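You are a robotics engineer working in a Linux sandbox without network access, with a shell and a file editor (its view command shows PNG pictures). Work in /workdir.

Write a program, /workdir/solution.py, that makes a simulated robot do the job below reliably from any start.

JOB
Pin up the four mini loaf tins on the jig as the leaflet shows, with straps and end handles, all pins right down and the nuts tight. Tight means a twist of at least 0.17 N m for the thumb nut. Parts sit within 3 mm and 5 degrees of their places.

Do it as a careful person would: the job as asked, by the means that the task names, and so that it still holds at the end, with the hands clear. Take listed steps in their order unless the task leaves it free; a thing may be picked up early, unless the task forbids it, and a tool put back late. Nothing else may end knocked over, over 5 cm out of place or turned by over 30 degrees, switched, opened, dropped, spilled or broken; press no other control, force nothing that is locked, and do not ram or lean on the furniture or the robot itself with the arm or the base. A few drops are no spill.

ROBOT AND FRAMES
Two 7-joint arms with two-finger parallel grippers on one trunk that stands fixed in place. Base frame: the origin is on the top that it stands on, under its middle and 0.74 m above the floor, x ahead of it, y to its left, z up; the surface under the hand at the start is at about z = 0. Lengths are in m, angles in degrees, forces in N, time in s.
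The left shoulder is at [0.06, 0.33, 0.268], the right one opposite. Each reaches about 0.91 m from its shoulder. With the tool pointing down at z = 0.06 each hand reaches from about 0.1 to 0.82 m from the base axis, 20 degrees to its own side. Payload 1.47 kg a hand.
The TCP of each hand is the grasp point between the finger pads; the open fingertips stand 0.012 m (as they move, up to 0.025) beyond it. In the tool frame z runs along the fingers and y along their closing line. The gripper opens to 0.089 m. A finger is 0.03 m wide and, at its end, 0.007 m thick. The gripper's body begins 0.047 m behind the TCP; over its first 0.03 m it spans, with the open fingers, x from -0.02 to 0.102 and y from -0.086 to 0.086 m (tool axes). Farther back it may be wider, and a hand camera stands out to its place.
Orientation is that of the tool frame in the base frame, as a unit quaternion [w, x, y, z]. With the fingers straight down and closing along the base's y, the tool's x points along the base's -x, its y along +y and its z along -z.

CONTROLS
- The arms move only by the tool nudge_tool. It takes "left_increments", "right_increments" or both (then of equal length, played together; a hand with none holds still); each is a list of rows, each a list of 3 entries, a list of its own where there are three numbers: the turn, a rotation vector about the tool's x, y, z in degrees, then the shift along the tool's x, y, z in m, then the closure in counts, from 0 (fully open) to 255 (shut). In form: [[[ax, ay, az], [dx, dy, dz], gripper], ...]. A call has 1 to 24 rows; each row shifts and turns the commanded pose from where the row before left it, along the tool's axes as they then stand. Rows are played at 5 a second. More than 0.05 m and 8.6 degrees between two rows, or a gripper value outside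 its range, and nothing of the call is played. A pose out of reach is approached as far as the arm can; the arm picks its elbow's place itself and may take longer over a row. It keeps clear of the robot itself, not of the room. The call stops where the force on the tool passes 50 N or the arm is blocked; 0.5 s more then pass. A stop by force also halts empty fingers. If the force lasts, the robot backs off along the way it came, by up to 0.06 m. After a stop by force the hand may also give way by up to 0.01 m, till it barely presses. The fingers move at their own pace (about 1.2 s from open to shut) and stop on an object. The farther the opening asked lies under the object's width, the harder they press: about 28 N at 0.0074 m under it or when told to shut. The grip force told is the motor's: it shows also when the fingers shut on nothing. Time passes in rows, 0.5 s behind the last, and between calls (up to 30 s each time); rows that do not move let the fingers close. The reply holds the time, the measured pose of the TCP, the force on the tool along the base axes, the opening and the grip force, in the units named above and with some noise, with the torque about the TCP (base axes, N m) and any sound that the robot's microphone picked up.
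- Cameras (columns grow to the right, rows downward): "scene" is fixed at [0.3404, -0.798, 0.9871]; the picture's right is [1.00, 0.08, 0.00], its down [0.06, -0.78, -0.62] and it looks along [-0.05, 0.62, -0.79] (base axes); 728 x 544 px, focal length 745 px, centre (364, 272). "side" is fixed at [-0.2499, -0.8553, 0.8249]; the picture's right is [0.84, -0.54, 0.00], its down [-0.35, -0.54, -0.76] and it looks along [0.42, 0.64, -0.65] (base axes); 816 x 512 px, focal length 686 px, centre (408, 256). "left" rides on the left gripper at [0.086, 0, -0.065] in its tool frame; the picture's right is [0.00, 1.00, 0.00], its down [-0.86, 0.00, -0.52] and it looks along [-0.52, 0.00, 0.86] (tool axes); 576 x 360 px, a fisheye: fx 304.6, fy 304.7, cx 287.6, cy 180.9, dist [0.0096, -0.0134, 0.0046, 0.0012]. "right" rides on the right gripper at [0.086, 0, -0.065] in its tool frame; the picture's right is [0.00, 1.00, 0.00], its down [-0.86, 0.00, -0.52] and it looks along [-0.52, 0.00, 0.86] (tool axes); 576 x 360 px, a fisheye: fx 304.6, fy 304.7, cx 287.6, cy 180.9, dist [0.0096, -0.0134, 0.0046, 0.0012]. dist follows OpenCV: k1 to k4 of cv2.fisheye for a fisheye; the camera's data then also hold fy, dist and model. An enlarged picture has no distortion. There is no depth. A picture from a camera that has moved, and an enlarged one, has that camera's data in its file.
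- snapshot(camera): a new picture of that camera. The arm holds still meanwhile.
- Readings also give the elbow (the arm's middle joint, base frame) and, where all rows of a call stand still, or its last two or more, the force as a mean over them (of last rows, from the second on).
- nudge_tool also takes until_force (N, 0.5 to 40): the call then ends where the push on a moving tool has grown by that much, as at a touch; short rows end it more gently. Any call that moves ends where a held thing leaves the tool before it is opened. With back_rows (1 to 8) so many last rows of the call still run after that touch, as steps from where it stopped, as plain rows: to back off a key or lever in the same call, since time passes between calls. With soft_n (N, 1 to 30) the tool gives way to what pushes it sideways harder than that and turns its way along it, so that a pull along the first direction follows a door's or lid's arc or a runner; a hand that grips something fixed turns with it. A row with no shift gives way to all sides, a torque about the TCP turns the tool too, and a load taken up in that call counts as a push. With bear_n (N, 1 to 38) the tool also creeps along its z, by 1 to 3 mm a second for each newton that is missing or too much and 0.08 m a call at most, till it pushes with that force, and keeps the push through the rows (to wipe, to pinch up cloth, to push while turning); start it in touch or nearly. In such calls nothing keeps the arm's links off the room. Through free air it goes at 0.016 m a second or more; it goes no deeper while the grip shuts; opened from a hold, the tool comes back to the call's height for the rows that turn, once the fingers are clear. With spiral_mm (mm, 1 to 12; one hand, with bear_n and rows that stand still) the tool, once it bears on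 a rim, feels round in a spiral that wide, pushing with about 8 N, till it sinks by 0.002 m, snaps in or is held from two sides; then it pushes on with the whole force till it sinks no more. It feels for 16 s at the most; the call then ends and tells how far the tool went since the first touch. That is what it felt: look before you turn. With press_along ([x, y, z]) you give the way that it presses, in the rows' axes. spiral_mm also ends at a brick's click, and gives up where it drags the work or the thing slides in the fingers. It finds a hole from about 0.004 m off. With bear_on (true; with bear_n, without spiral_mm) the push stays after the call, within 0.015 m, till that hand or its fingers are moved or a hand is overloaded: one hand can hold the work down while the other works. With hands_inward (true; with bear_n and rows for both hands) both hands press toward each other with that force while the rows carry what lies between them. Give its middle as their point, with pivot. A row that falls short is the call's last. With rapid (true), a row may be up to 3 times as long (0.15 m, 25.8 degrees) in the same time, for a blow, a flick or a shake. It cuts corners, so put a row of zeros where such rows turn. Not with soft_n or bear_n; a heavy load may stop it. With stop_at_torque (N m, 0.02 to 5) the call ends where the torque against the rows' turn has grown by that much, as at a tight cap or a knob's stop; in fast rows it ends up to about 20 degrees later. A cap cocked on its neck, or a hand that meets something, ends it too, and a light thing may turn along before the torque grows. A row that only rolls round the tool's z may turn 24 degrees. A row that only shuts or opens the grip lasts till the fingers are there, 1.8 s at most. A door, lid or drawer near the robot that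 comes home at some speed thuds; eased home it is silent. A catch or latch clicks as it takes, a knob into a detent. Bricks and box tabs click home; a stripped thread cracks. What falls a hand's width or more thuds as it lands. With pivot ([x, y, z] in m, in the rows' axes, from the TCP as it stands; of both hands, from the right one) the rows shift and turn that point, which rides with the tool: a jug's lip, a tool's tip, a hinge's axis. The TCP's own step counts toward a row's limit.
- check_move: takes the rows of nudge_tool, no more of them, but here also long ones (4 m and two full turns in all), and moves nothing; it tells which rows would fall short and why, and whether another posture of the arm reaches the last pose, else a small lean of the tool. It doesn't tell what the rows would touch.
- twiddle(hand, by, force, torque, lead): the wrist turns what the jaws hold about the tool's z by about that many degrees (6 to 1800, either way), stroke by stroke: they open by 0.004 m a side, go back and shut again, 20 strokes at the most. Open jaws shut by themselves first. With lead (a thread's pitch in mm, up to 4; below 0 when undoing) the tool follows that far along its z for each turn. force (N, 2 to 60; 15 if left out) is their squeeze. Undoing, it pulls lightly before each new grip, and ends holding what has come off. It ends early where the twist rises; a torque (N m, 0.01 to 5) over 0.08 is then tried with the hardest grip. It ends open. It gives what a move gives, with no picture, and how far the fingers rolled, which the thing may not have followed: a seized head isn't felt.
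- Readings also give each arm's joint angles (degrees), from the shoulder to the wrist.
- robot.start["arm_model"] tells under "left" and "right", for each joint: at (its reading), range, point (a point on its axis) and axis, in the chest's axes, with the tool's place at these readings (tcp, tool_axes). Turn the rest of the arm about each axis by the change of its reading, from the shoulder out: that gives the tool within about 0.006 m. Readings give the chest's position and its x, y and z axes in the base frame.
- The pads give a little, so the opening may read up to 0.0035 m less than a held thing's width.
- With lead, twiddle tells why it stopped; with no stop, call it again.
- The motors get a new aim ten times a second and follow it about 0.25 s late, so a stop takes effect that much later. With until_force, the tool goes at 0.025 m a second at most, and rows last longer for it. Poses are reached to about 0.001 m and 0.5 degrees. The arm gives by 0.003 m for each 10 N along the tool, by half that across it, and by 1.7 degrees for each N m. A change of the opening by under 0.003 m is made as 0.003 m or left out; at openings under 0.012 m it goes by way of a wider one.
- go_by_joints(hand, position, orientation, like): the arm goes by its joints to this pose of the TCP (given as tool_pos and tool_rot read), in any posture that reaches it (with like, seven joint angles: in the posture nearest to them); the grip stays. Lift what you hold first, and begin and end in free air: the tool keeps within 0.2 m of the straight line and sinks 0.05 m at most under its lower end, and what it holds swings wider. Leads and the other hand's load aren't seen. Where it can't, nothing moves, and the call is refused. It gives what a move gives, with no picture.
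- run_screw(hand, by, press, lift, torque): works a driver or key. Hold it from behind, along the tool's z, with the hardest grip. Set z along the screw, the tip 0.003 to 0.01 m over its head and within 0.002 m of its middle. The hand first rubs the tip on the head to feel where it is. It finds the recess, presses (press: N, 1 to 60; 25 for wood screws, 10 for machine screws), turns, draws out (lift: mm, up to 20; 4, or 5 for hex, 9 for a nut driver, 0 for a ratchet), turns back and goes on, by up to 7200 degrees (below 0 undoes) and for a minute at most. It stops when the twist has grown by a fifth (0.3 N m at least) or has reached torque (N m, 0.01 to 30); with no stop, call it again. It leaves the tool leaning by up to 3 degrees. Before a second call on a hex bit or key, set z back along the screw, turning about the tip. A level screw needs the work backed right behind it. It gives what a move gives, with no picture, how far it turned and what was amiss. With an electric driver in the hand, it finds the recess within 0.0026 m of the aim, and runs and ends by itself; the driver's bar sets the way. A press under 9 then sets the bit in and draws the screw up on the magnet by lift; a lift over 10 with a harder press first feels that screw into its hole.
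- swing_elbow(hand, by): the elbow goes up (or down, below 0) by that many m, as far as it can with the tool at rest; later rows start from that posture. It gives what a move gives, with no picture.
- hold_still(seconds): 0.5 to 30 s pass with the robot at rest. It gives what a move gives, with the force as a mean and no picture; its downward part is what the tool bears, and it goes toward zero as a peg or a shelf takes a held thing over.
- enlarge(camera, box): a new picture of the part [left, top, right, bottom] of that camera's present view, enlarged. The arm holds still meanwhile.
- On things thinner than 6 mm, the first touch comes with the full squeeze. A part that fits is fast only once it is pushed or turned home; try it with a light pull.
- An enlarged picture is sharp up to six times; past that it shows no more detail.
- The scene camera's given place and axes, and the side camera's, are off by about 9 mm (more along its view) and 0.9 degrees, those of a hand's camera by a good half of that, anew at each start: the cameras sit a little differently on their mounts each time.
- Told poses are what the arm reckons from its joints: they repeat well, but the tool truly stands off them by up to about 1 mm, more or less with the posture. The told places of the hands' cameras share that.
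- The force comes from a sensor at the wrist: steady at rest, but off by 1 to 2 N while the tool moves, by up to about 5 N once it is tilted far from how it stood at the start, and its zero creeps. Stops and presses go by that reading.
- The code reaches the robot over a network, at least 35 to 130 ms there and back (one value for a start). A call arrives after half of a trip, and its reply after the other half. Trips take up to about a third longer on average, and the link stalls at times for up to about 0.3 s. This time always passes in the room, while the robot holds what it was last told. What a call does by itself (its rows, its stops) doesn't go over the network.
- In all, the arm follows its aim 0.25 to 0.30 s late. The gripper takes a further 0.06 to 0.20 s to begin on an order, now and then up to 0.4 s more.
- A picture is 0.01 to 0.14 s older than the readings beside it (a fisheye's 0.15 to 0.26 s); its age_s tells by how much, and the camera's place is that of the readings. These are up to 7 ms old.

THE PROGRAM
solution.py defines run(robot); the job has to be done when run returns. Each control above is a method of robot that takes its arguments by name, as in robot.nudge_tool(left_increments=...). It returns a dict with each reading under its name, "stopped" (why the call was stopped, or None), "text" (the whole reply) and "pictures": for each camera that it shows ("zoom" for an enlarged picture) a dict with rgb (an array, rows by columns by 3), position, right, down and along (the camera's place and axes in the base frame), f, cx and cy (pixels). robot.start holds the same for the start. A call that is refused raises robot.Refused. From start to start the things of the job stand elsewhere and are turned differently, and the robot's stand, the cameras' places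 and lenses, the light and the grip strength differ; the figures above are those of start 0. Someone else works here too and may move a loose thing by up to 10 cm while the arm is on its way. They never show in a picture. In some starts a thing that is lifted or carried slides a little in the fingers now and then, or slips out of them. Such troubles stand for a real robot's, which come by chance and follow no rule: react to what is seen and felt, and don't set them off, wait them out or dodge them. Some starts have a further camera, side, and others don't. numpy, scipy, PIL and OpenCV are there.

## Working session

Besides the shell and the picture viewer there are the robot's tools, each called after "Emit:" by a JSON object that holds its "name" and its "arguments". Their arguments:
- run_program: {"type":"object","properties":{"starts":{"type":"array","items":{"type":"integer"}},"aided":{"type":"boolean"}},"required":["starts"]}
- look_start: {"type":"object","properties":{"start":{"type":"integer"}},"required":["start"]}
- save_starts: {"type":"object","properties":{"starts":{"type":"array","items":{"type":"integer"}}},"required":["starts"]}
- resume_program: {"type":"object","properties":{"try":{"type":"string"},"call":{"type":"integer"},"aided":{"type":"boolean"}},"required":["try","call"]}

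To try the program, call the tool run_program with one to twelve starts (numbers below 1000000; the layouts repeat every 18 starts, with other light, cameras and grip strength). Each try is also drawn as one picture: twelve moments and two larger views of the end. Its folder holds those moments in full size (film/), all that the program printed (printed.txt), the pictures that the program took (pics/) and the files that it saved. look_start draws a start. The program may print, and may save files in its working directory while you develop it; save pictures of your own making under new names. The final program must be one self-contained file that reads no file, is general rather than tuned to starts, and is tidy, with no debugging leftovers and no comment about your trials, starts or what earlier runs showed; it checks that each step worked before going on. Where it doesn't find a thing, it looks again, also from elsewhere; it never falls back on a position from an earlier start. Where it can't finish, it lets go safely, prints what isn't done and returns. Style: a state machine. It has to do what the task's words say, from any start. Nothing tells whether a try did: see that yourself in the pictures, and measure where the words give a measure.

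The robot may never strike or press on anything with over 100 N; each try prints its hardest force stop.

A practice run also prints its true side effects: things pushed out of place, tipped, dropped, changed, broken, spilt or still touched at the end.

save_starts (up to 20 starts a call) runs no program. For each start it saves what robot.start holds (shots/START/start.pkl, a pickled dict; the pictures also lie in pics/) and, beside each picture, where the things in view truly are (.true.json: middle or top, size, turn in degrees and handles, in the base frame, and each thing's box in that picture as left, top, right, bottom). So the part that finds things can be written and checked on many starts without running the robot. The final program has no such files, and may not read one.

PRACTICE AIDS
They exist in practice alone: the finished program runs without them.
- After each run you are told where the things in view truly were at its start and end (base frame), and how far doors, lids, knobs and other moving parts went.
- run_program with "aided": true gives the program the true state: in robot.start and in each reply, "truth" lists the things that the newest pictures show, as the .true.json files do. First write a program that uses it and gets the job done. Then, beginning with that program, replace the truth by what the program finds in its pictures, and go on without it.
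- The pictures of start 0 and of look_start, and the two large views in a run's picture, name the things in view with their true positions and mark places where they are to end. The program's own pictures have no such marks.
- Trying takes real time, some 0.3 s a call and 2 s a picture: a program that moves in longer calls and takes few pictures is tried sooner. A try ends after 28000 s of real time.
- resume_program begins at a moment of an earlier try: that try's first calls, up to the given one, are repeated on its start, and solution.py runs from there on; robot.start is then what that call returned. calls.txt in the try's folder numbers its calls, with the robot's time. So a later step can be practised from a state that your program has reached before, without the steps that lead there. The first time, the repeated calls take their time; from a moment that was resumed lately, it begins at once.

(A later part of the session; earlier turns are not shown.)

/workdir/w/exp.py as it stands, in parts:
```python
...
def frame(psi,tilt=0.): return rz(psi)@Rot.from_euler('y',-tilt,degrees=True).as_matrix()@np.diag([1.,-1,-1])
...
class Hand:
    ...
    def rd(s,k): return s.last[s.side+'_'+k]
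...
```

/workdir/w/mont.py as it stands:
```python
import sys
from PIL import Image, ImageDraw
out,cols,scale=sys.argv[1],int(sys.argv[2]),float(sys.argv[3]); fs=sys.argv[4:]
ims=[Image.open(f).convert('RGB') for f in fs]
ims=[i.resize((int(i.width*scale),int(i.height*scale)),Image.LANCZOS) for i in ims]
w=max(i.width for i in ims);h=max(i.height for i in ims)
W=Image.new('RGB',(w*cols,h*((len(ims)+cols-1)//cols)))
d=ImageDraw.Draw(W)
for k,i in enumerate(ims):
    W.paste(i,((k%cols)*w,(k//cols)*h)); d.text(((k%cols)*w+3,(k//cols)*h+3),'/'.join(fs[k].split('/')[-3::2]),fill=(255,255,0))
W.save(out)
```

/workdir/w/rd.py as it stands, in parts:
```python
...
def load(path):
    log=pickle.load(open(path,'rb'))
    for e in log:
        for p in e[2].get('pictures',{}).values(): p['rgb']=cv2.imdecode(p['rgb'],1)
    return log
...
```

Emit:
{"name": "resume_program", "arguments": {"try": "runs/008_start4", "call": 241, "aided": true}}

```text
start 4: the program ran to its end; ended at 735 s after 55 calls; force stops 0; side effects: none; picture: runs/009_start4/film.png
truly, at the start (base frame, m): mini loaf tin middle [0.166, 0.509, 0.021], turned -8.0 degrees; mini loaf tin middle [0.142, 0.693, 0.021], turned 137.0 degrees; mini loaf tin middle [0.369, 0.503, 0.021], turned -104.0 degrees; mini loaf tin middle [0.293, 0.665, 0.021], turned -82.0 degrees; flat strap middle [0.418, 0.25, 0.015], turned -90.0 degrees; flat strap middle [0.466, 0.25, 0.015], turned -90.0 degrees; tack pin middle [0.195, -0.005, 0.025], turned -90.0 degrees; tack pin middle [0.195, -0.05, 0.025], turned -90.0 degrees; tack pin middle [0.238, -0.005, 0.025], turned -90.0 degrees; tack pin middle [0.238, -0.05, 0.025], turned -90.0 degrees; tack pin middle [0.281, -0.005, 0.025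], turned -90.0 degrees; tack pin middle [0.281, -0.05, 0.025], turned -90.0 degrees; tack pin middle [0.324, -0.005, 0.025], turned -90.0 degrees; tack pin middle [0.324, -0.05, 0.025], turned -90.0 degrees; end handle middle [0.447, -0.018, 0.009], turned -96.0 degrees; end handle middle [0.473, -0.094, 0.009], turned -74.0 degrees
truly, at the end (base frame, m): mini loaf tin middle [0.3, 0.133, 0.039], turned -90.0 degrees; mini loaf tin middle [0.3, 0.211, 0.039], turned 90.0 degrees; mini loaf tin middle [0.3, 0.289, 0.039], turned -90.0 degrees; mini loaf tin middle [0.3, 0.367, 0.039], turned -89.0 degrees; flat strap middle [0.268, 0.249, 0.061], turned -90.0 degrees; flat strap middle [0.333, 0.25, 0.061], turned -90.0 degrees; tack pin middle [0.268, 0.133, 0.062], turned -18.0 degrees; tack pin middle [0.195, -0.05, 0.025], turned -90.0 degrees; tack pin middle [0.268, 0.211, 0.063], turned -74.0 degrees; tack pin middle [0.238, -0.05, 0.025], turned -90.0 degrees; tack pin middle [0.268, 0.289, 0.063], turned -92.0 degrees; tack pin middle [0.281, -0.05, 0.025], turned -90.0 degrees; tack pin middle [0.268, 0.367, 0.063], turned -90.0 degrees; tack pin middle [0.324, -0.05, 0.025], turned -90.0 degrees; end handle middle [0.299, 0.072, 0.071], turned -90.0 degrees; end handle middle [0.301, 0.429, 0.071], turned 90.0 degrees
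: [0.0011, 0.0006, -0.0032]']
twiddle t 415.9 [0.3326, 0.0736, 0.1073] err 0 F [-0.3, 0.8, -0.3] M [-0.12, -0.06, 0.0] w 0.0376 0.1  ['fingers rolled: 1100.0', 'strokes: 7']
['t: 415.9', 'fingers rolled: 1100.0', 'strokes: 7']
twiddle t 477.8 [0.3321, 0.0741, 0.1043] err 0 F [-0.2, 1.2, -0.3] M [-0.19, -0.04, 0.0] w 0.0372 0.1  ['fingers rolled: 890.0', 'strokes: 6']
['t: 477.8', 'fingers rolled: 890.0', 'strokes: 6']
twiddle t 515.3 [0.3323, 0.0738, 0.1049] err 0 F [-0.3, 1.2, -0.6] M [-0.18, -0.06, 0.0] w 0.0365 0.1 the twist at the wrist rose to the torque asked for ['fingers rolled: 247.0', 'strokes: 4']
['t: 515.3', 'fingers rolled: 247.0', 'strokes: 4', 'stopped: the twist at the wrist rose to the torque asked for']
at nut t 525.4 [0.2809, -0.1063, 0.0478] err [-0.1 -0.3  0.3] F [-0.4, 1.1, -0.3] M [-0.17, -0.09, 0.0] w 0.0376 0.0  
grip nut t 526.7 [0.2808, -0.106, 0.0475] err [-0.2  0.1 -0.1] F [-0.5, 1.2, -0.4] M [-0.19, -0.1, 0.01] w 0.0247 22.7  
lifted t 528.0 [0.2805, -0.1063, 0.0776] err [-0.5 -0.3  0.1] F [-0.4, 1.3, -1.3] M [-0.19, -0.08, 0.0] w 0.0247 23.1  
hover t 532.0 [0.2696, 0.074, 0.1288] err [-0.9 -0.   0.3] F [-0.4, 1.4, -1.1] M [-0.21, -0.07, 0.01] w 0.0247 22.6  
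touch t 533.8 [0.2701, 0.0731, 0.1233] err [-0.4 -0.9 14.8] F [-0.6, 1.5, -0.5] M [-0.2, -0.11, 0.0] w 0.0247 23.0 stopped in row 5 (left hand): the force on the tool changed by as much as was asked; the commanded pose now lies on the row's line, as far along as the tool got 
spiral t 539.3 [0.271, 0.073, 0.1142] err [ 0.9 -0.1 -9.1] F [-0.6, 1.4, -0.1] M [-0.2, -0.05, 0.0] w 0.0247 22.8 stopped in row 2 (left hand): it sank and bears again, or is held from two sides; the commanded pose is now the measured one ['the left tool went since the first touch: [-0.0001, -0.0002, -0.0086]']
twiddle t 603.0 [0.2676, 0.074, 0.1109] err 0 F [-0.6, 1.4, -0.6] M [-0.21, -0.1, -0.01] w 0.038 0.1  ['fingers rolled: 1110.0', 'strokes: 7']
['t: 603.0', 'fingers rolled: 1110.0', 'strokes: 7']
twiddle t 665.3 [0.2683, 0.0732, 0.1078] err 0 F [-0.8, 1.4, -0.7] M [-0.2, -0.12, 0.0] w 0.0384 0.0  ['fingers rolled: 900.0', 'strokes: 6']
['t: 665.3', 'fingers rolled: 900.0', 'strokes: 6']
twiddle t 731.6 [0.2682, 0.0739, 0.1061] err 0 F [-0.7, 1.4, -0.4] M [-0.21, -0.1, 0.01] w 0.0365 0.0 the twist at the wrist rose to the torque asked for ['fingers rolled: 465.0', 'strokes: 8']
['t: 731.6', 'fingers rolled: 465.0', 'strokes: 8', 'stopped: the twist at the wrist rose to the torque asked for']
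```

```bash
cd /workdir; R=$(ls -d runs/009*); cut -c1-420 $R/printed.txt | head -14; tail -1 $R/calls.txt; python3 w/mont.py w/a.png 5 0.6 $R/pics/*zoom.png
```

```text
nut top t 325.3 [0.1947, -0.1071, 0.0563] err [-0.3 -1.1 16.3] F [-0.3, 0.9, 0.4] M [-0.11, -0.04, 0.0] w 0.0099 0.4 stopped in row 12 (left hand): the force on the tool changed by as much as was asked; the commanded pose now lies on the row's line, as far along as the tool got 
at nut t 333.2 [0.3238, -0.1058, 0.0473] err [-0.2  0.2 -0.2] F [-0.2, 0.9, -0.1] M [-0.14, -0.03, 0.0] w 0.038 0.1  
grip nut t 334.5 [0.3238, -0.1057, 0.0477] err [-0.2  0.3  0.3] F [-0.3, 0.7, 0.8] M [-0.16, -0.06, 0.0] w 0.0247 22.2  
lifted t 335.8 [0.3232, -0.1053, 0.0775] err [-0.8  0.7  0. ] F [-0.2, 1.0, -0.8] M [-0.16, -0.04, -0.01] w 0.0247 22.5  
hover t 339.6 [0.3319, 0.0744, 0.1283] err [-0.6  0.4 -0.2] F [-0.2, 0.9, -0.9] M [-0.14, -0.05, 0.0] w 0.0247 22.5  
touch t 342.1 [0.3318, 0.0737, 0.115] err [-0.7 -0.3  6.5] F [-0.4, 1.1, 0.0] M [-0.16, -0.05, -0.02] w 0.0247 22.9 stopped in row 9 (left hand): the force on the tool changed by as much as was asked; the commanded pose now lies on the row's line, as far along as the tool got 
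spiral t 351.1 [0.3329, 0.0743, 0.1117] err [ 1.1  0.6 -3.3] F [-0.2, 1.0, 0.2] M [-0.2, -0.05, -0.01] w 0.0251 22.8 stopped in row 2 (left hand): it sank and bears again, or is held from two sides; the commanded pose is now the measured one ['the left tool went since the first touch: [0.0011, 0.0006, -0.0032]']
twiddle t 415.9 [0.3326, 0.0736, 0.1073] err 0 F [-0.3, 0.8, -0.3] M [-0.12, -0.06, 0.0] w 0.0376 0.1  ['fingers rolled: 1100.0', 'strokes: 7']
['t: 415.9', 'fingers rolled: 1100.0', 'strokes: 7']
twiddle t 477.8 [0.3321, 0.0741, 0.1043] err 0 F [-0.2, 1.2, -0.3] M [-0.19, -0.04, 0.0] w 0.0372 0.1  ['fingers rolled: 890.0', 'strokes: 6']
['t: 477.8', 'fingers rolled: 890.0', 'strokes: 6']
twiddle t 515.3 [0.3323, 0.0738, 0.1049] err 0 F [-0.3, 1.2, -0.6] M [-0.18, -0.06, 0.0] w 0.0365 0.1 the twist at the wrist rose to the torque asked for ['fingers rolled: 247.0', 'strokes: 4']
['t: 515.3', 'fingers rolled: 247.0', 'strokes: 4', 'stopped: the twist at the wrist rose to the torque asked for']
at nut t 525.4 [0.2809, -0.1063, 0.0478] err [-0.1 -0.3  0.3] F [-0.4, 1.1, -0.3] M [-0.17, -0.09, 0.0] w 0.0376 0.0  
296 734.5 s enlarge
```

View /workdir/w/a.png

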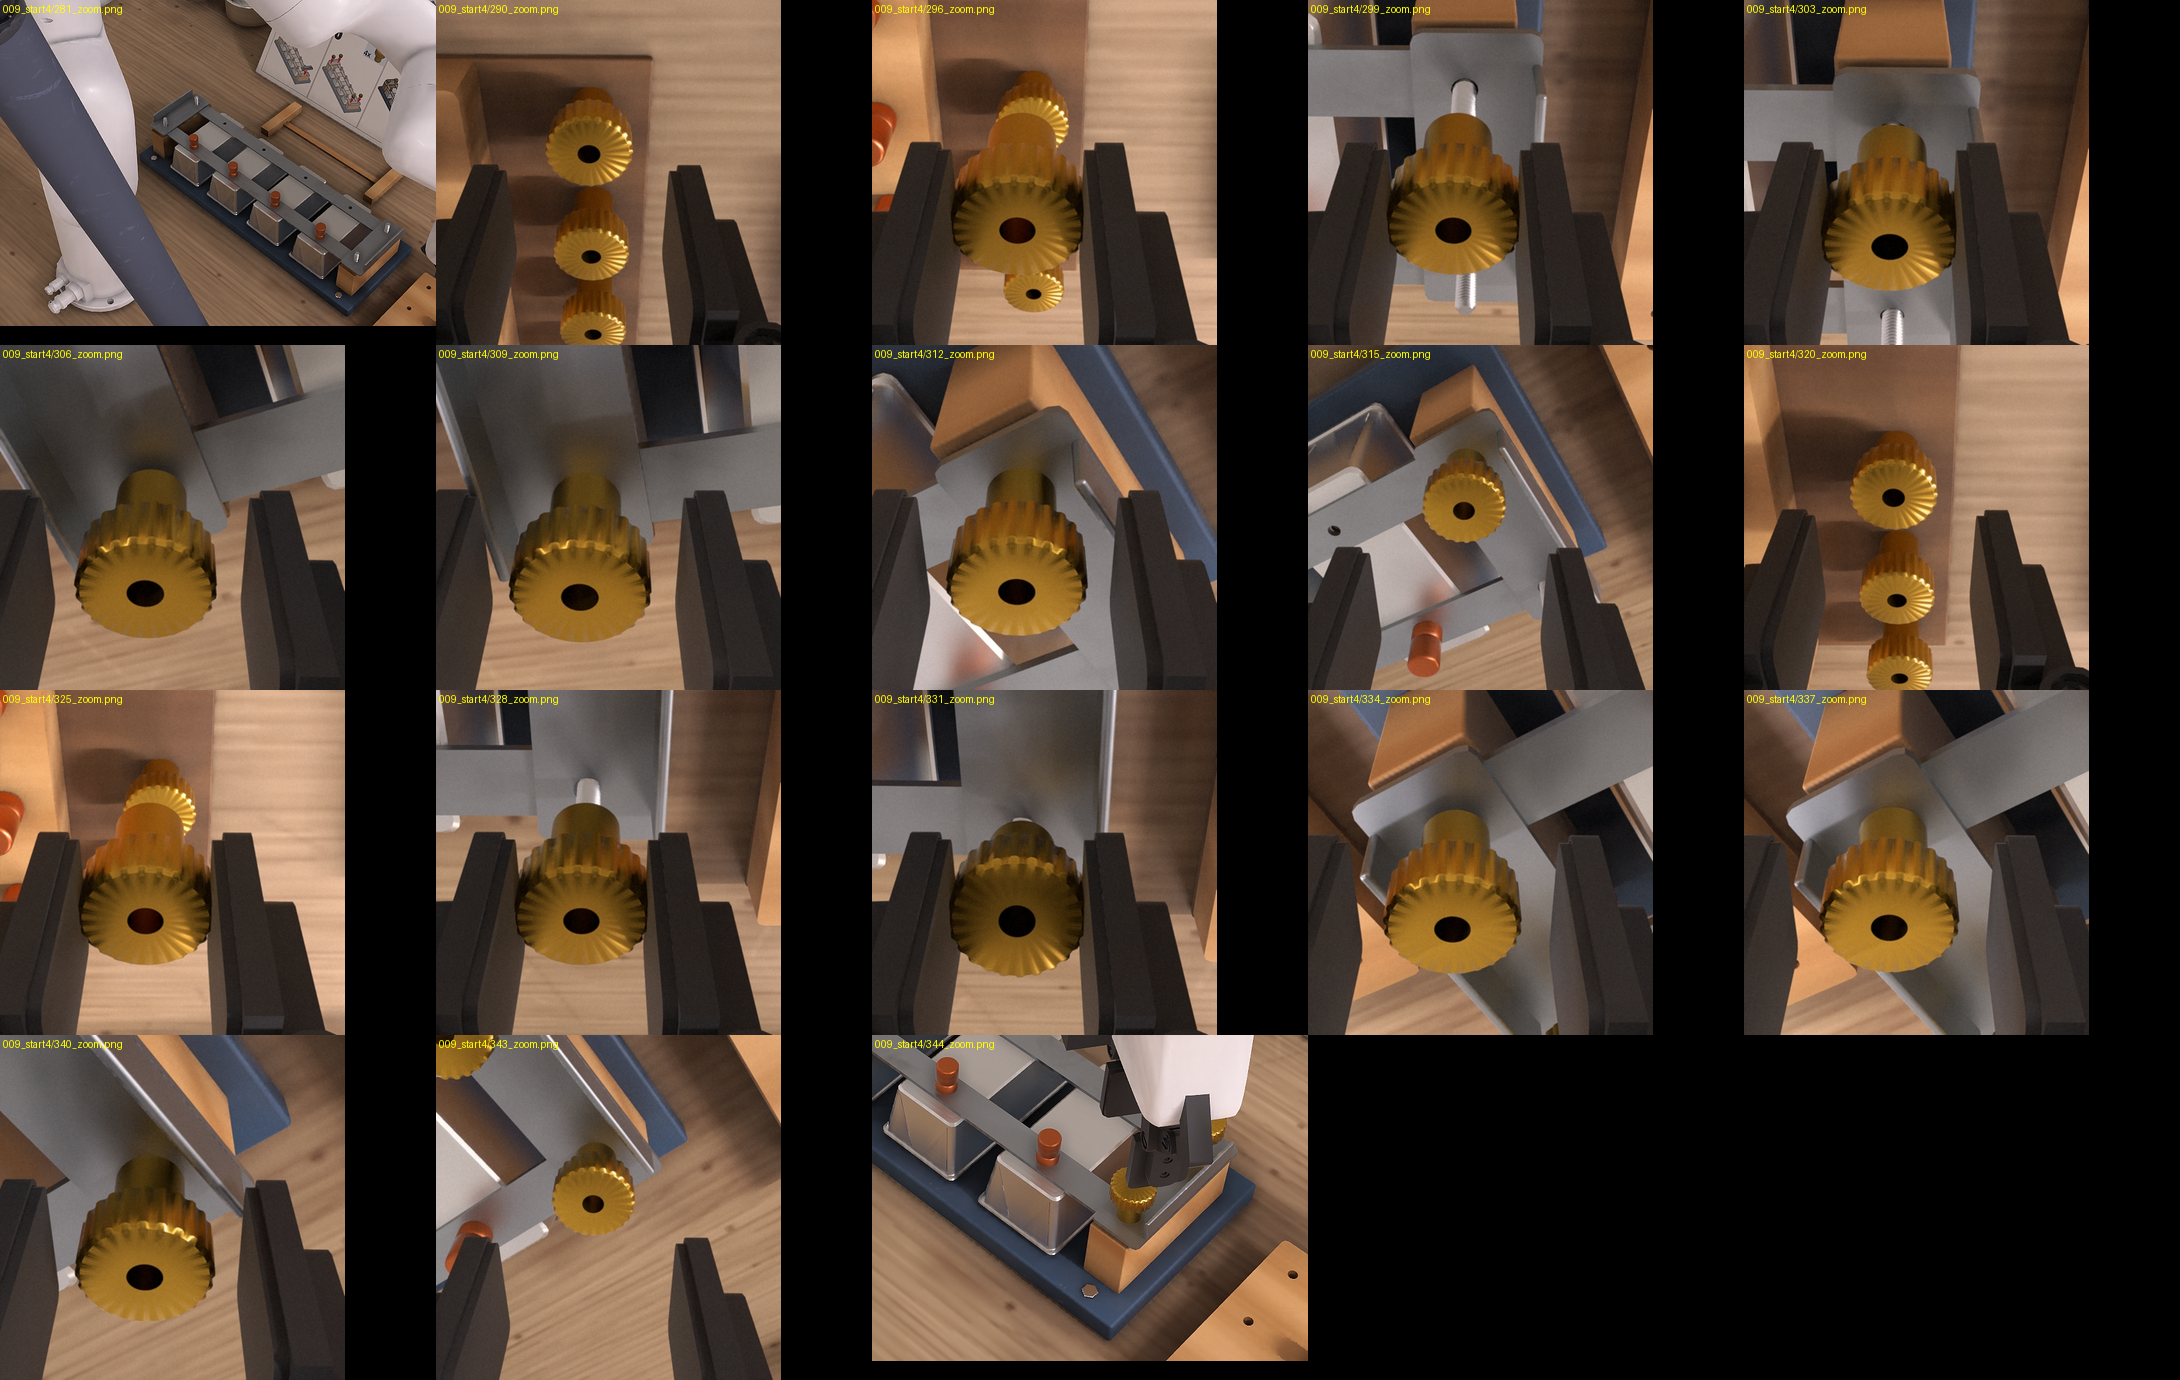

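```bash
mkdir -p /workdir/src; cd /workdir; cat > src/10_geometry.py <<'E'
import numpy as np
import cv2
from scipy.optimize import least_squares
from scipy.spatial.transform import Rotation

# ---------------------------------------------------------------------------
# Geometry.  A pose is a 4x4 matrix; lengths are in metres, angles in degrees.
# ---------------------------------------------------------------------------


def wrap(angle, period=360.0):
    return (angle + period / 2) % period - period / 2


def pose(position=(0, 0, 0), turn=(0, 0, 0)):
    """A pose from a position and a rotation vector."""
    result = np.eye(4)
    result[:3, :3] = Rotation.from_rotvec(turn, degrees=True).as_matrix()
    result[:3, 3] = position
    return result


def flat(x, y, z=0.0, yaw=0.0):
    return pose((x, y, z), (0, 0, yaw))


def shifted(start, x=0.0, y=0.0, z=0.0):
    """The pose moved along the base's axes."""
    return pose((x, y, z)) @ start


def at_height(start, z):
    return shifted(start, z=z - start[2, 3])


def inverse(matrix):
    return np.linalg.inv(matrix)


def apply(matrix, points):
    return np.asarray(points, float) @ matrix[:3, :3].T + matrix[:3, 3]


def turn_of(matrix):
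    return Rotation.from_matrix(matrix[:3, :3]).as_rotvec(degrees=True)


def bearing(vector):
    return np.degrees(np.arctan2(vector[1], vector[0]))


def yaw_of(matrix):
    """Heading of a pose's x axis, read off its (nearly level) y axis."""
    return bearing(matrix[:3, 1]) - 90 * np.sign(matrix[2, 2])


def lean_of(matrix):
    """Angle between a pose's z axis and the vertical line."""
    return np.degrees(np.arccos(min(1.0, abs(matrix[2, 2]))))


def gap(a, b):
    """Level distance between two poses."""
    return np.linalg.norm(a[:2, 3] - b[:2, 3])


def fingers_down(position, facing, tilt=0.0):
    """A tool pose with the camera towards `facing`, raised by `tilt`."""
    return flat(*position, facing) @ pose(turn=(0, -tilt, 0)) @ pose(turn=(180, 0, 0))


def fingertip_reach(opening):
    """How far the fingertips stand beyond the TCP."""
    return np.interp(opening, [0, 0.015, 0.03, 0.045, 0.06, 0.075, 0.089],
                     [0.0245, 0.0254, 0.0252, 0.0238, 0.0212, 0.0175, 0.0125])


class Setback(Exception):
    """A step did not work; the state machine decides how to go on."""
E
cat > src/20_view.py <<'E'


# ---------------------------------------------------------------------------
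# Pictures and outline fitting
# ---------------------------------------------------------------------------

CAMERA_MOUNT = (pose((0.086, 0, -0.0648), (0, -31.13, 0)) @ pose(turn=(0, 0, 90)))


def colour_channels(rgb):
    """Log brightness, log red/green and log green/blue."""
    r, g, b = np.moveaxis(np.log(rgb.astype(np.float32) + 14), -1, 0)
    return np.stack([(r + g + b) / 3, r - g, g - b], -1)


def edge_field(channels, blur, floor):
    """Edge directions as doubled-angle vectors whose length saturates at 1."""
    smooth = cv2.GaussianBlur(channels * np.float32([1, 1.5, 1.5]), (0, 0), blur)
    dx = cv2.Sobel(smooth, cv2.CV_32F, 1, 0) / 8
    dy = cv2.Sobel(smooth, cv2.CV_32F, 0, 1) / 8
    xx, yy, xy = (dx * dx).sum(-1), (dy * dy).sum(-1), (dx * dy).sum(-1)
    return np.stack([xx - yy, 2 * xy], -1) / (xx + yy + floor ** 2)[..., None]


def lookup(image, pixels):
    """Bilinear samples of an image at pixels of any leading shape."""
    flat_pixels = pixels.reshape(-1, 2).astype(np.float32)
    count = len(flat_pixels)
    rows = np.zeros((-(-count // 2048) * 2048, 2), np.float32)
    rows[:count] = flat_pixels
    values = cv2.remap(image, rows.reshape(-1, 2048, 2), None, cv2.INTER_LINEAR,
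                       borderMode=cv2.BORDER_REPLICATE)
    return values.reshape(len(rows), -1)[:count].reshape(*pixels.shape[:-1], -1)


def project(lens, points):
    """Pixels of points that are given in the camera's own frame."""
    x, y, z = np.moveaxis(points, -1, 0)
    if lens.get("model") == "fisheye":
        radius = np.maximum(np.hypot(x, y), 1e-9)
        angle = np.arctan2(radius, z)
        scale = angle * np.polyval([*lens["dist"][::-1], 1], np.minimum(angle, 1.3) ** 2) / radius
    else:
        scale = 1 / np.maximum(z, 1e-4)
    return np.stack([lens["f"] * x * scale + lens["cx"],
                     lens.get("fy", lens["f"]) * y * scale + lens["cy"]], -1)


class View:
    """A hand camera's picture with the tool's pose at that moment."""

    def __init__(self, picture, tool, mount):
        self.lens = picture
        self.tool = tool
        self.camera = tool @ mount
        self.channels = colour_channels(picture["rgb"])
        self._fields = {}

    @property
    def eye(self):
        return self.camera[:3, 3]

    def pixels(self, points):
        return project(self.lens, (points - self.eye) @ self.camera[:3, :3])

    def shows(self, pixels, margin=2):
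        rows, columns = self.channels.shape[:2]
        return ((pixels >= margin) & (pixels <= [columns - 1 - margin, rows - 1 - margin])).all(-1)

    def pixel_size(self, point):
        return np.linalg.norm(point - self.eye) / self.lens["f"]

    def colours(self, points):
        return lookup(self.channels, self.pixels(points))

    def field(self, blur):
        if blur not in self._fields:
            self._fields[blur] = edge_field(self.channels, blur, 0.022 / blur)
        return self._fields[blur]

    def plan(self, frame, half_x, half_y, step):
        """The picture redrawn on a pose's xy plane: colours, points, coverage."""
        x, y = np.meshgrid(np.arange(-half_x, half_x + step / 2, step),
                           np.arange(-half_y, half_y + step / 2, step))
        points = apply(frame, np.stack([x, y, np.zeros_like(x)], -1))
        pixels = self.pixels(points)
        return lookup(self.channels, pixels), points, self.shows(pixels)


def circle(x, y, z, radius, count=24, weight=1.0, start=0.0, sweep=360.0):
    """Outline samples: rows of point (3), tangent (3) and weight."""
    a = np.radians(start + sweep * (np.arange(count) + 0.5) / count)
    one = np.ones(count)
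    return np.stack([x + radius * np.cos(a), y + radius * np.sin(a), z * one,
                     -np.sin(a), np.cos(a), 0 * one, weight * one], -1)


def line(first, last, count=12, weight=0.3):
    first, last = np.array(first, float), np.array(last, float)
    points = first + np.linspace(0, 1, count)[:, None] * (last - first)
    tangent = (last - first) / np.linalg.norm(last - first)
    return np.hstack([points, np.tile([*tangent, weight], (count, 1))])


def trace(view, outline, places):
    """Pixels and unit normals of an outline at one pose or a stack of them."""
    axes = np.swapaxes(places[..., :3, :3], -1, -2)
    points = outline[:, :3] @ axes + places[..., None, :3, 3]
    pixels = view.pixels(points)
    along = view.pixels(points + 1e-4 * outline[:, 3:6] @ axes) - pixels
    along /= np.linalg.norm(along, axis=-1, keepdims=True) + 1e-12
    return pixels, along[..., ::-1] * [1, -1]


def support(view, outline, places, blur=1.2):
    """How well the picture's edges follow an outline, from about 0 to 1."""
    pixels, normals = trace(view, outline, places)
    nx, ny = normals[..., 0], normals[..., 1]
    field = lookup(view.field(blur), pixels)
    agreement = field[..., 0] * (nx * nx - ny * ny) + field[..., 1] * 2 * nx * ny
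    seen = view.shows(pixels)
    return (np.maximum(agreement, -0.3) * seen).sum(-1) / np.maximum(seen.sum(-1), 0.5 * len(outline))


def nearest_edges(view, pixels, normals, reach):
    """Offsets along the normals to the best edge within reach, and its strength."""
    steps = np.arange(-np.ceil(reach) - 2, np.ceil(reach) + 2.1, 0.5)
    across = pixels[:, None] + steps[:, None] * normals[:, None]
    along = normals[:, None, ::-1] * [1, -1]
    profile = sum(lookup(view.channels, across + k * along) for k in (-1, 0, 1)) / 3
    slope = np.linalg.norm((profile[:, 4:] - profile[:, :-4]) * [1, 1.5, 1.5], axis=-1)
    steps = steps[2:-2]
    peaks = (slope[:, 1:-1] >= slope[:, :-2]) & (slope[:, 1:-1] >= slope[:, 2:])
    strength = slope[:, 1:-1] ** 2 / (slope[:, 1:-1] ** 2 + 0.1 ** 2)
    merit = peaks * strength * np.exp(-0.5 * (steps[1:-1] / reach) ** 2)
    best = merit.argmax(1)
    rows = np.arange(len(pixels))
    before, top, after = (slope[rows, best + k] for k in range(3))
    fine = np.clip(0.5 * (before - after) / (before - 2 * top + after - 1e-9), -0.5, 0.5)
    return steps[best + 1] + 0.5 * fine, merit[rows, best] * view.shows(pixels)


def fit(view, outline, place, spread, reach, prior=None):
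    """Refines a pose until the outline lies on the picture's edges.

    spread: how far the pose may be from `prior` (three lengths, three angles,
    in its own axes).  reach: how far from the outline edges are sought.
    """
    prior = place if prior is None else prior
    spread = np.maximum(spread, 1e-7)
    relative = inverse(prior) @ place
    state = np.r_[relative[:3, 3], turn_of(relative)] / spread

    def placed(values):
        return prior @ pose(values[:3] * spread[:3], values[3:] * spread[3:])

    reach = max(reach / view.pixel_size(apply(place, outline[:, :3].mean(0))), 1.5)
    for _ in range(7):
        pixels, normals = trace(view, outline, placed(state))
        offsets, strength = nearest_edges(view, pixels, normals, reach)
        slopes = np.stack([((view.pixels(apply(placed(state + 1e-3 * unit), outline[:, :3])) - pixels)
                            * normals).sum(-1) / 1e-3 for unit in np.eye(6)], -1)
        change = np.zeros(6)
        for _ in range(4):
            misfit = (offsets - slopes @ change) / (0.4 * reach)
            weights = outline[:, 6] * strength / (1 + misfit ** 2)
            change = np.linalg.solve(slopes.T * weights @ slopes + np.eye(6),
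                                     slopes.T * weights @ offsets - state)
        state = state + change
        reach = max(0.65 * reach, 1.5)
    return placed(state)


def shifts(reach, step):
    """A square grid of level shifts, as poses."""
    steps = np.arange(-reach, reach + step / 2, step)
    grid = np.tile(np.eye(4), (len(steps) ** 2, 1, 1))
    grid[:, 0, 3], grid[:, 1, 3] = (a.ravel() for a in np.meshgrid(steps, steps))
    return grid


def locate(view, outline, place, reach, turn=0.0):
    """Finds an outline near an expected pose in its plane: (pose, support)."""
    size = view.pixel_size(apply(place, outline[:, :3].mean(0)))
    step = max(size, reach / 20)
    tries = place @ shifts(reach, step)
    best = tries[support(view, outline, tries, 1.2 if step < 1.6 * size else 2.4).argmax()]
    found = fit(view, outline, best, (0.003, 0.003, 0, 0, 0, turn), max(1.5 * step, 0.0005))
    return found, support(view, outline, found)


def peaks(response, least, window):
    """Rows and columns of a map's local maxima, the strongest first."""
    tops = (response >= cv2.dilate(response, np.ones((window, window)))) & (response > least)
    rows, columns = np.nonzero(tops)
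    order = np.argsort(-response[rows, columns])
    return list(zip(rows[order], columns[order]))
E
cat > src/30_hand.py <<'E'


# ---------------------------------------------------------------------------
# One arm with its gripper and camera
# ---------------------------------------------------------------------------

OPEN = 0.089
STILL = [0.0, 0.0, 0.0]


class Hand:
    def __init__(self, robot, side):
        self.robot = robot
        self.side = side
        self.reading = robot.start
        self.lens = robot.start["pictures"][side]
        self.shoulder = np.array(robot.start["arm_model"][side]["point"][0][:2])
        self.mount = CAMERA_MOUNT
        self.jig = None
        self.closure = self.counts(self.read("width"))
        self.aim = self.measured()
        self.samples = 1

    # -- readings ------------------------------------------------------------

    def read(self, name):
        return self.reading[f"{self.side}_{name}"]

    def measured(self):
        w, x, y, z = self.read("tool_rot")
        return pose(self.read("tool_pos"), Rotation.from_quat([x, y, z, w]).as_rotvec(degrees=True))

    def radius(self, place):
        return np.linalg.norm(place[:2, 3] - self.shoulder)

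    def heading(self, place):
        return bearing(place[:2, 3] - self.shoulder)

    def twist(self, tool):
        """Roughly the last joint's angle that a tool pose needs."""
        return wrap(yaw_of(tool) - self.heading(tool))

    def twist_now(self):
        joint = self.read("joint angles")[6] * (1 if self.side == "left" else -1)
        return joint + wrap(self.twist(self.aim) - joint)

    # -- paths ---------------------------------------------------------------

    def path(self, stops, step, turn_step):
        """Poses through the stops, turning the way that the wrist allows and
        passing round the arm's own foot."""
        poses, start, twist = [], self.aim, self.twist_now()
        for goal in stops:
            turn = wrap(yaw_of(goal) - yaw_of(start))
            swing = wrap(self.heading(goal) - self.heading(start))
            if abs(twist + turn - swing) > 180 and abs(turn) + abs(swing) > 25:
                turn -= 360 * np.sign(twist + turn - swing)
            twist += turn - swing
            axes = pose(turn=turn_of(start))
            lean = turn_of(inverse(flat(0, 0, 0, turn) @ axes) @ goal)
            way = goal[:3, 3] - start[:3, 3]
            count = int(np.ceil(max(np.linalg.norm(way) / step, 1e-6,
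                                    (abs(turn) + np.linalg.norm(lean)) / turn_step)))
            least = min(self.radius(start), self.radius(goal), 0.25)
            for share in np.arange(1, count + 1) / count:
                point = start[:3, 3] + share * way
                out = point[:2] - self.shoulder
                point[:2] = self.shoulder + out * max(1, least / np.linalg.norm(out))
                poses.append(flat(*point, share * turn) @ axes @ pose(turn=share * lean))
            start = goal
        return poses

    def rows(self, poses):
        steps = [inverse(a) @ b for a, b in zip([self.aim] + poses, poses)]
        return [[turn_of(s).tolist(), s[:3, 3].tolist(), self.closure] for s in steps]

    def can_pass(self, stops):
        """Asks the robot whether the arm gets through these poses."""
        for coarseness in (1, 1.5, 2.2):
            poses = self.path(stops, 0.12 * coarseness, 50 * coarseness)
            if len(poses) <= 24:
                try:
                    reply = self.robot.check_move(**{f"{self.side}_increments": self.rows(poses)})
                except self.robot.Refused:
                    return False
                return "fall short" not in reply["text"]
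        return False

    # -- moves ---------------------------------------------------------------

    def play(self, poses, **options):
        """Plays poses as rows and keeps track of the commanded pose; returns
        why the robot stopped, or None."""
        for first in range(0, len(poses), 24):
            batch, start = poses[first:first + 24], self.aim
            self.reading = self.robot.nudge_tool(
                **{f"{self.side}_increments": self.rows(batch)}, **options)
            stopped, measured = self.reading["stopped"], self.measured()
            way = batch[-1][:3, 3] - start[:3, 3]
            if stopped and "row's line" in stopped and np.linalg.norm(way[:2]) < 0.003:
                share = np.clip((measured[2, 3] - start[2, 3]) / (way[2] + 1e-9), 0, 1)
                self.aim = at_height(batch[min(int(share * len(batch)), len(batch) - 1)], measured[2, 3])
            elif stopped or "bear_n" in options or "soft_n" in options:
                self.adopt()
            else:
                self.aim = batch[-1]
            if stopped:
                return stopped
        return None

    def adopt(self):
        self.aim, self.samples = self.measured(), 1

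    def move(self, *stops, step=0.04, settle=0):
        """A move through free air."""
        poses = self.path(stops, step, 8.0)
        stopped = self.play(poses + poses[-1:] * settle)
        error = inverse(self.aim) @ self.measured()
        if stopped or np.linalg.norm(error[:3, 3]) > 0.004 or np.linalg.norm(turn_of(error)) > 2:
            self.adopt()
            raise Setback(f"the {self.side} arm did not get there ({stopped or 'out of reach'})")
        # The joints move in small steps; averaging finds the commanded pose.
        self.samples = min(self.samples + 1, 5)
        self.aim = self.aim @ pose(error[:3, 3] / self.samples, turn_of(error) / self.samples)

    def feel(self, goal, force, step=0.003):
        """Moves straight until a touch; returns how far short of the goal it ended."""
        self.play(self.path([goal], step, 2.0), until_force=force)
        return np.linalg.norm(goal[:3, 3] - self.aim[:3, 3])

    @staticmethod
    def counts(opening):
        return int(np.clip(round((0.0892 - opening) / 0.000352), 0, 255))

    def open_to(self, opening):
        if self.closure != self.counts(opening):
            self.closure = self.counts(opening)
            self.play([self.aim])

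    def shut(self):
        self.closure = 255
        self.play([self.aim])
        return self.read("width")

    # -- camera --------------------------------------------------------------

    def view_of(self, picture):
        axes = np.eye(4)
        axes[:3, :3] = np.stack([picture["right"], picture["down"], picture["along"]], -1)
        tool = pose(self.read("tool_pos"), turn_of(axes @ inverse(CAMERA_MOUNT)))
        return View(picture, tool, self.mount)

    def snapshot(self):
        return self.view_of(self.robot.snapshot(camera=self.side)["pictures"][self.side])

    def look(self, points, margin=12):
        """An enlarged picture that takes in the given points."""
        pixels = project(self.lens, apply(inverse(self.measured() @ self.mount), points))
        size = np.array(self.lens["rgb"].shape[1::-1])
        low, high = np.clip(pixels.min(0) - margin, 0, size), np.clip(pixels.max(0) + margin, 0, size)
        side = np.minimum(max(*(high - low), 100), size)
        corner = np.clip((low + high - side) / 2, 0, size - side)
        box = [int(v) for v in (*corner, *(corner + side))]
        return self.view_of(self.robot.enlarge(camera=self.side, box=box)["pictures"]["zoom"])
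E
cat > src/40_jig.py <<'E'


# ---------------------------------------------------------------------------
# The jig.  Its frame lies on the bench under its middle: x across it, away
# from the robot, y along it.
# ---------------------------------------------------------------------------

FORMER_TOP = 0.0585
FORMERS = (-0.117, -0.039, 0.039, 0.117)
ROWS = (-0.032, 0.032)
STUDS = (-0.176, 0.176)
FORMER_HOLES = np.array([(x, y, FORMER_TOP) for y in FORMERS for x in ROWS])
FORMER_HOLE_RADIUS = 0.0028


def spot_jig(view):
    """The jig's rough pose from its row of bright wooden blocks: (pose, match)."""
    step = 0.004
    x, y = np.meshgrid(np.arange(-0.06, 0.061, step), np.arange(-0.2, 0.201, step))
    pattern = np.zeros(x.shape, np.float32)
    for middle, half in [(f, 0.019) for f in FORMERS] + [(s, 0.013) for s in STUDS]:
        pattern[(abs(y - middle) <= half) & (abs(x) <= 0.047)] = 1
    pattern = cv2.GaussianBlur(pattern, (0, 0), 1)
    best = None, -1
    for yaw in range(-90, 90, 2):
        colours, points, seen = view.plan(flat(*view.eye[:2], FORMER_TOP, yaw), 0.6, 0.6, step)
        glow = np.exp(colours[..., 0] / 2) * (colours[..., 1] + colours[..., 2])
        glow = np.where(seen, glow, np.median(glow[seen])).astype(np.float32)
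        match = cv2.matchTemplate(glow, pattern, cv2.TM_CCOEFF_NORMED)
        match[cv2.matchTemplate(np.float32(seen), np.ones_like(pattern), cv2.TM_CCORR)
              < 0.9 * pattern.size] = 0
        row, column = np.unravel_index(match.argmax(), match.shape)
        if match[row, column] > best[1]:
            middle = points[row + pattern.shape[0] // 2, column + pattern.shape[1] // 2]
            best = flat(*middle[:2], 0, yaw), match[row, column]
    return best


def sight_former_holes(view, jig, reach):
    """The formers' holes in a picture, as (place on the jig, pixel) pairs."""
    near = [hole for hole in FORMER_HOLES
            if view.shows(view.pixels(apply(jig, hole)), 8) and clear_of_fingers(view, apply(jig, hole))]
    if len(near) < 3:
        return []
    outline = np.vstack([circle(*hole, FORMER_HOLE_RADIUS, 12) for hole in near])
    best, best_support = None, 0.2
    for yaw in ((-3, -1.5, 0, 1.5, 3) if reach > 0.01 else (0,)):
        place, score = locate(view, outline, jig @ flat(0, 0, 0, yaw), reach, 2)
        if score > best_support:
            best, best_support = place, score
    sightings = []
    for hole in near if best is not None else []:
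        place, score = locate(view, circle(0, 0, 0, FORMER_HOLE_RADIUS), best @ pose(hole), 0.0025)
        if score > 0.6:
            sightings.append((hole, view.pixels(place[:3, 3])))
    return sightings


def clear_of_fingers(view, points, opening=OPEN):
    """Whether the lines of sight to points pass the fingers."""
    eye = apply(inverse(view.tool), view.eye)
    rays = apply(inverse(view.tool), points) - eye
    x, y, z = np.moveaxis(eye + np.linspace(0.3, 1, 30).reshape(-1, *[1] * rays.ndim) * rays, -1, 0)
    tip = fingertip_reach(opening)
    thickness = 0.009 + np.clip(tip - 0.02 - z, 0, 0.03)
    return ~((abs(x) < 0.017) & (z < tip + 0.001)
             & (abs(y) > opening / 2 - 0.001) & (abs(y) < opening / 2 + thickness)).any(0)


def solve_mount(shots, jig):
    """The camera's true mount and the jig's pose from sightings of its holes:
    (mount, jig, typical misfit)."""
    spread = np.array([0.005] * 3 + [0.7] * 3 + [0.03, 0.03, 0.0004, 5])

    def unpack(values):
        v = values * spread
        return pose(v[:3]) @ CAMERA_MOUNT @ pose(turn=v[3:6]), jig @ flat(*v[6:])

    def misfits(values):
        mount, place = unpack(values)
        result = []
        for view, sightings in shots:
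            holes, pixels = (np.array(column) for column in zip(*sightings))
            points = apply(inverse(view.tool @ mount) @ place, holes)
            result.append(((project(view.lens, points) - pixels) * points[:, 2:] / view.lens["f"]).ravel())
        return np.concatenate(result)

    solution = least_squares(lambda v: np.r_[misfits(v) / 0.0002, v], np.zeros(10),
                             loss="soft_l1", f_scale=2.0)
    return (*unpack(solution.x), np.sqrt(np.mean(misfits(solution.x) ** 2)))
E
cat > w/t1.py <<'E'
import sys,glob,time; sys.path.insert(0,'/workdir/w')
import rd
for f in sorted(glob.glob('/workdir/src/[1-4]*.py')): exec(open(f).read())
log=rd.load('/workdir/runs/005_start0/log.pkl')
class R: start=log[0][2]
h=Hand(R,'left'); jig=flat(0.305,-0.045,0,1); shots=[]
for n,k,d,t in log:
    if 'left_tool_pos' in d: h.reading=d
    if n=='enlarge':
        t0=time.time(); v=h.view_of(d['pictures']['zoom']); s=sight_former_holes(v,jig,0.018 if len(shots)<2 else 0.006)
        if len(s)>=3:
            shots.append((v,s)); h.mount,jig2,rms=solve_mount(shots,at_height(jig,0)); jig=jig2
        print(len(s),(h.mount-CAMERA_MOUNT)[:3,3]*1000,turn_of(inverse(CAMERA_MOUNT)@h.mount),jig[:3,3],round(yaw_of(jig),2),round(rms*1000,3),round(time.time()-t0,2))
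import pickle
for i in range(0,18,2):
    d=pickle.load(open(f'/workdir/shots/{i}/start.pkl','rb')); p=d['pictures']['left']
    R.start=d; h=Hand(R,'left'); t0=time.time(); j,m=spot_jig(h.view_of(p)); print(i,j[:2,3],yaw_of(j),round(m,2),round(time.time()-t0,2))
E
python3 w/t1.py
```

```text
5 [ 0.9149  0.0441 -2.8128] [0.3923 0.0788 0.0058] [ 0.3028 -0.0473 -0.    ] 0.68 0.065 0.53
6 [ 4.3229 -4.1014 -1.5098] [0.2355 0.1384 0.2783] [ 0.2998 -0.0512 -0.    ] 0.4 0.094 0.32
6 [ 3.9961 -3.053  -0.0767] [0.2395 0.1558 0.3619] [ 0.2994 -0.0501 -0.0014] 0.38 0.145 0.15
6 [ 3.8527 -3.1773 -0.2962] [0.2876 0.1695 0.3565] [ 0.2994 -0.0502 -0.0013] 0.38 0.14 0.17
6 [ 3.8195 -3.2744 -0.2659] [0.2844 0.1965 0.3676] [ 0.2995 -0.0501 -0.0013] 0.39 0.138 0.17
4 [ 3.7334 -3.0532  0.266 ] [0.304  0.1408 0.4302] [ 0.2994 -0.0501 -0.0019] 0.3 0.126 0.15
6 [ 3.7406 -2.8328  0.2376] [0.3056 0.085  0.5052] [ 0.2994 -0.0502 -0.0018] 0.21 0.127 0.2
6 [ 3.6633 -2.8408 -0.0147] [0.3576 0.0833 0.5339] [ 0.2994 -0.0502 -0.0017] 0.19 0.138 0.2
4 [ 3.5795 -2.8925 -0.0212] [0.3807 0.0974 0.5215] [ 0.2994 -0.0502 -0.0017] 0.21 0.135 0.22
4 [ 3.622  -2.6817  0.0333] [0.3687 0.0433 0.5469] [ 0.2994 -0.0502 -0.0018] 0.17 0.139 0.21
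4 [ 3.7196 -2.8495  0.0286] [0.338  0.0904 0.4894] [ 0.2994 -0.0502 -0.0017] 0.24 0.139 0.24
0 [ 0.2991 -0.0488] 0.0 0.78 1.96
2 [0.7784 0.2094] 52.0 0.26 1.79
4 [0.3127 0.2533] -6.0 0.4 1.8
6 [0.2966 0.2568] -2.0 0.58 1.46
8 [0.3463 0.5292] 2.0 0.39 1.46
10 [0.3174 0.4558] 6.000000000000014 0.49 1.47
12 [0.5077 0.1239] 2.0 0.3 1.55
14 [0.3026 0.0542] 0.0 0.71 1.75
16 [0.3086 0.4505] 0.0 0.66 1.61
```

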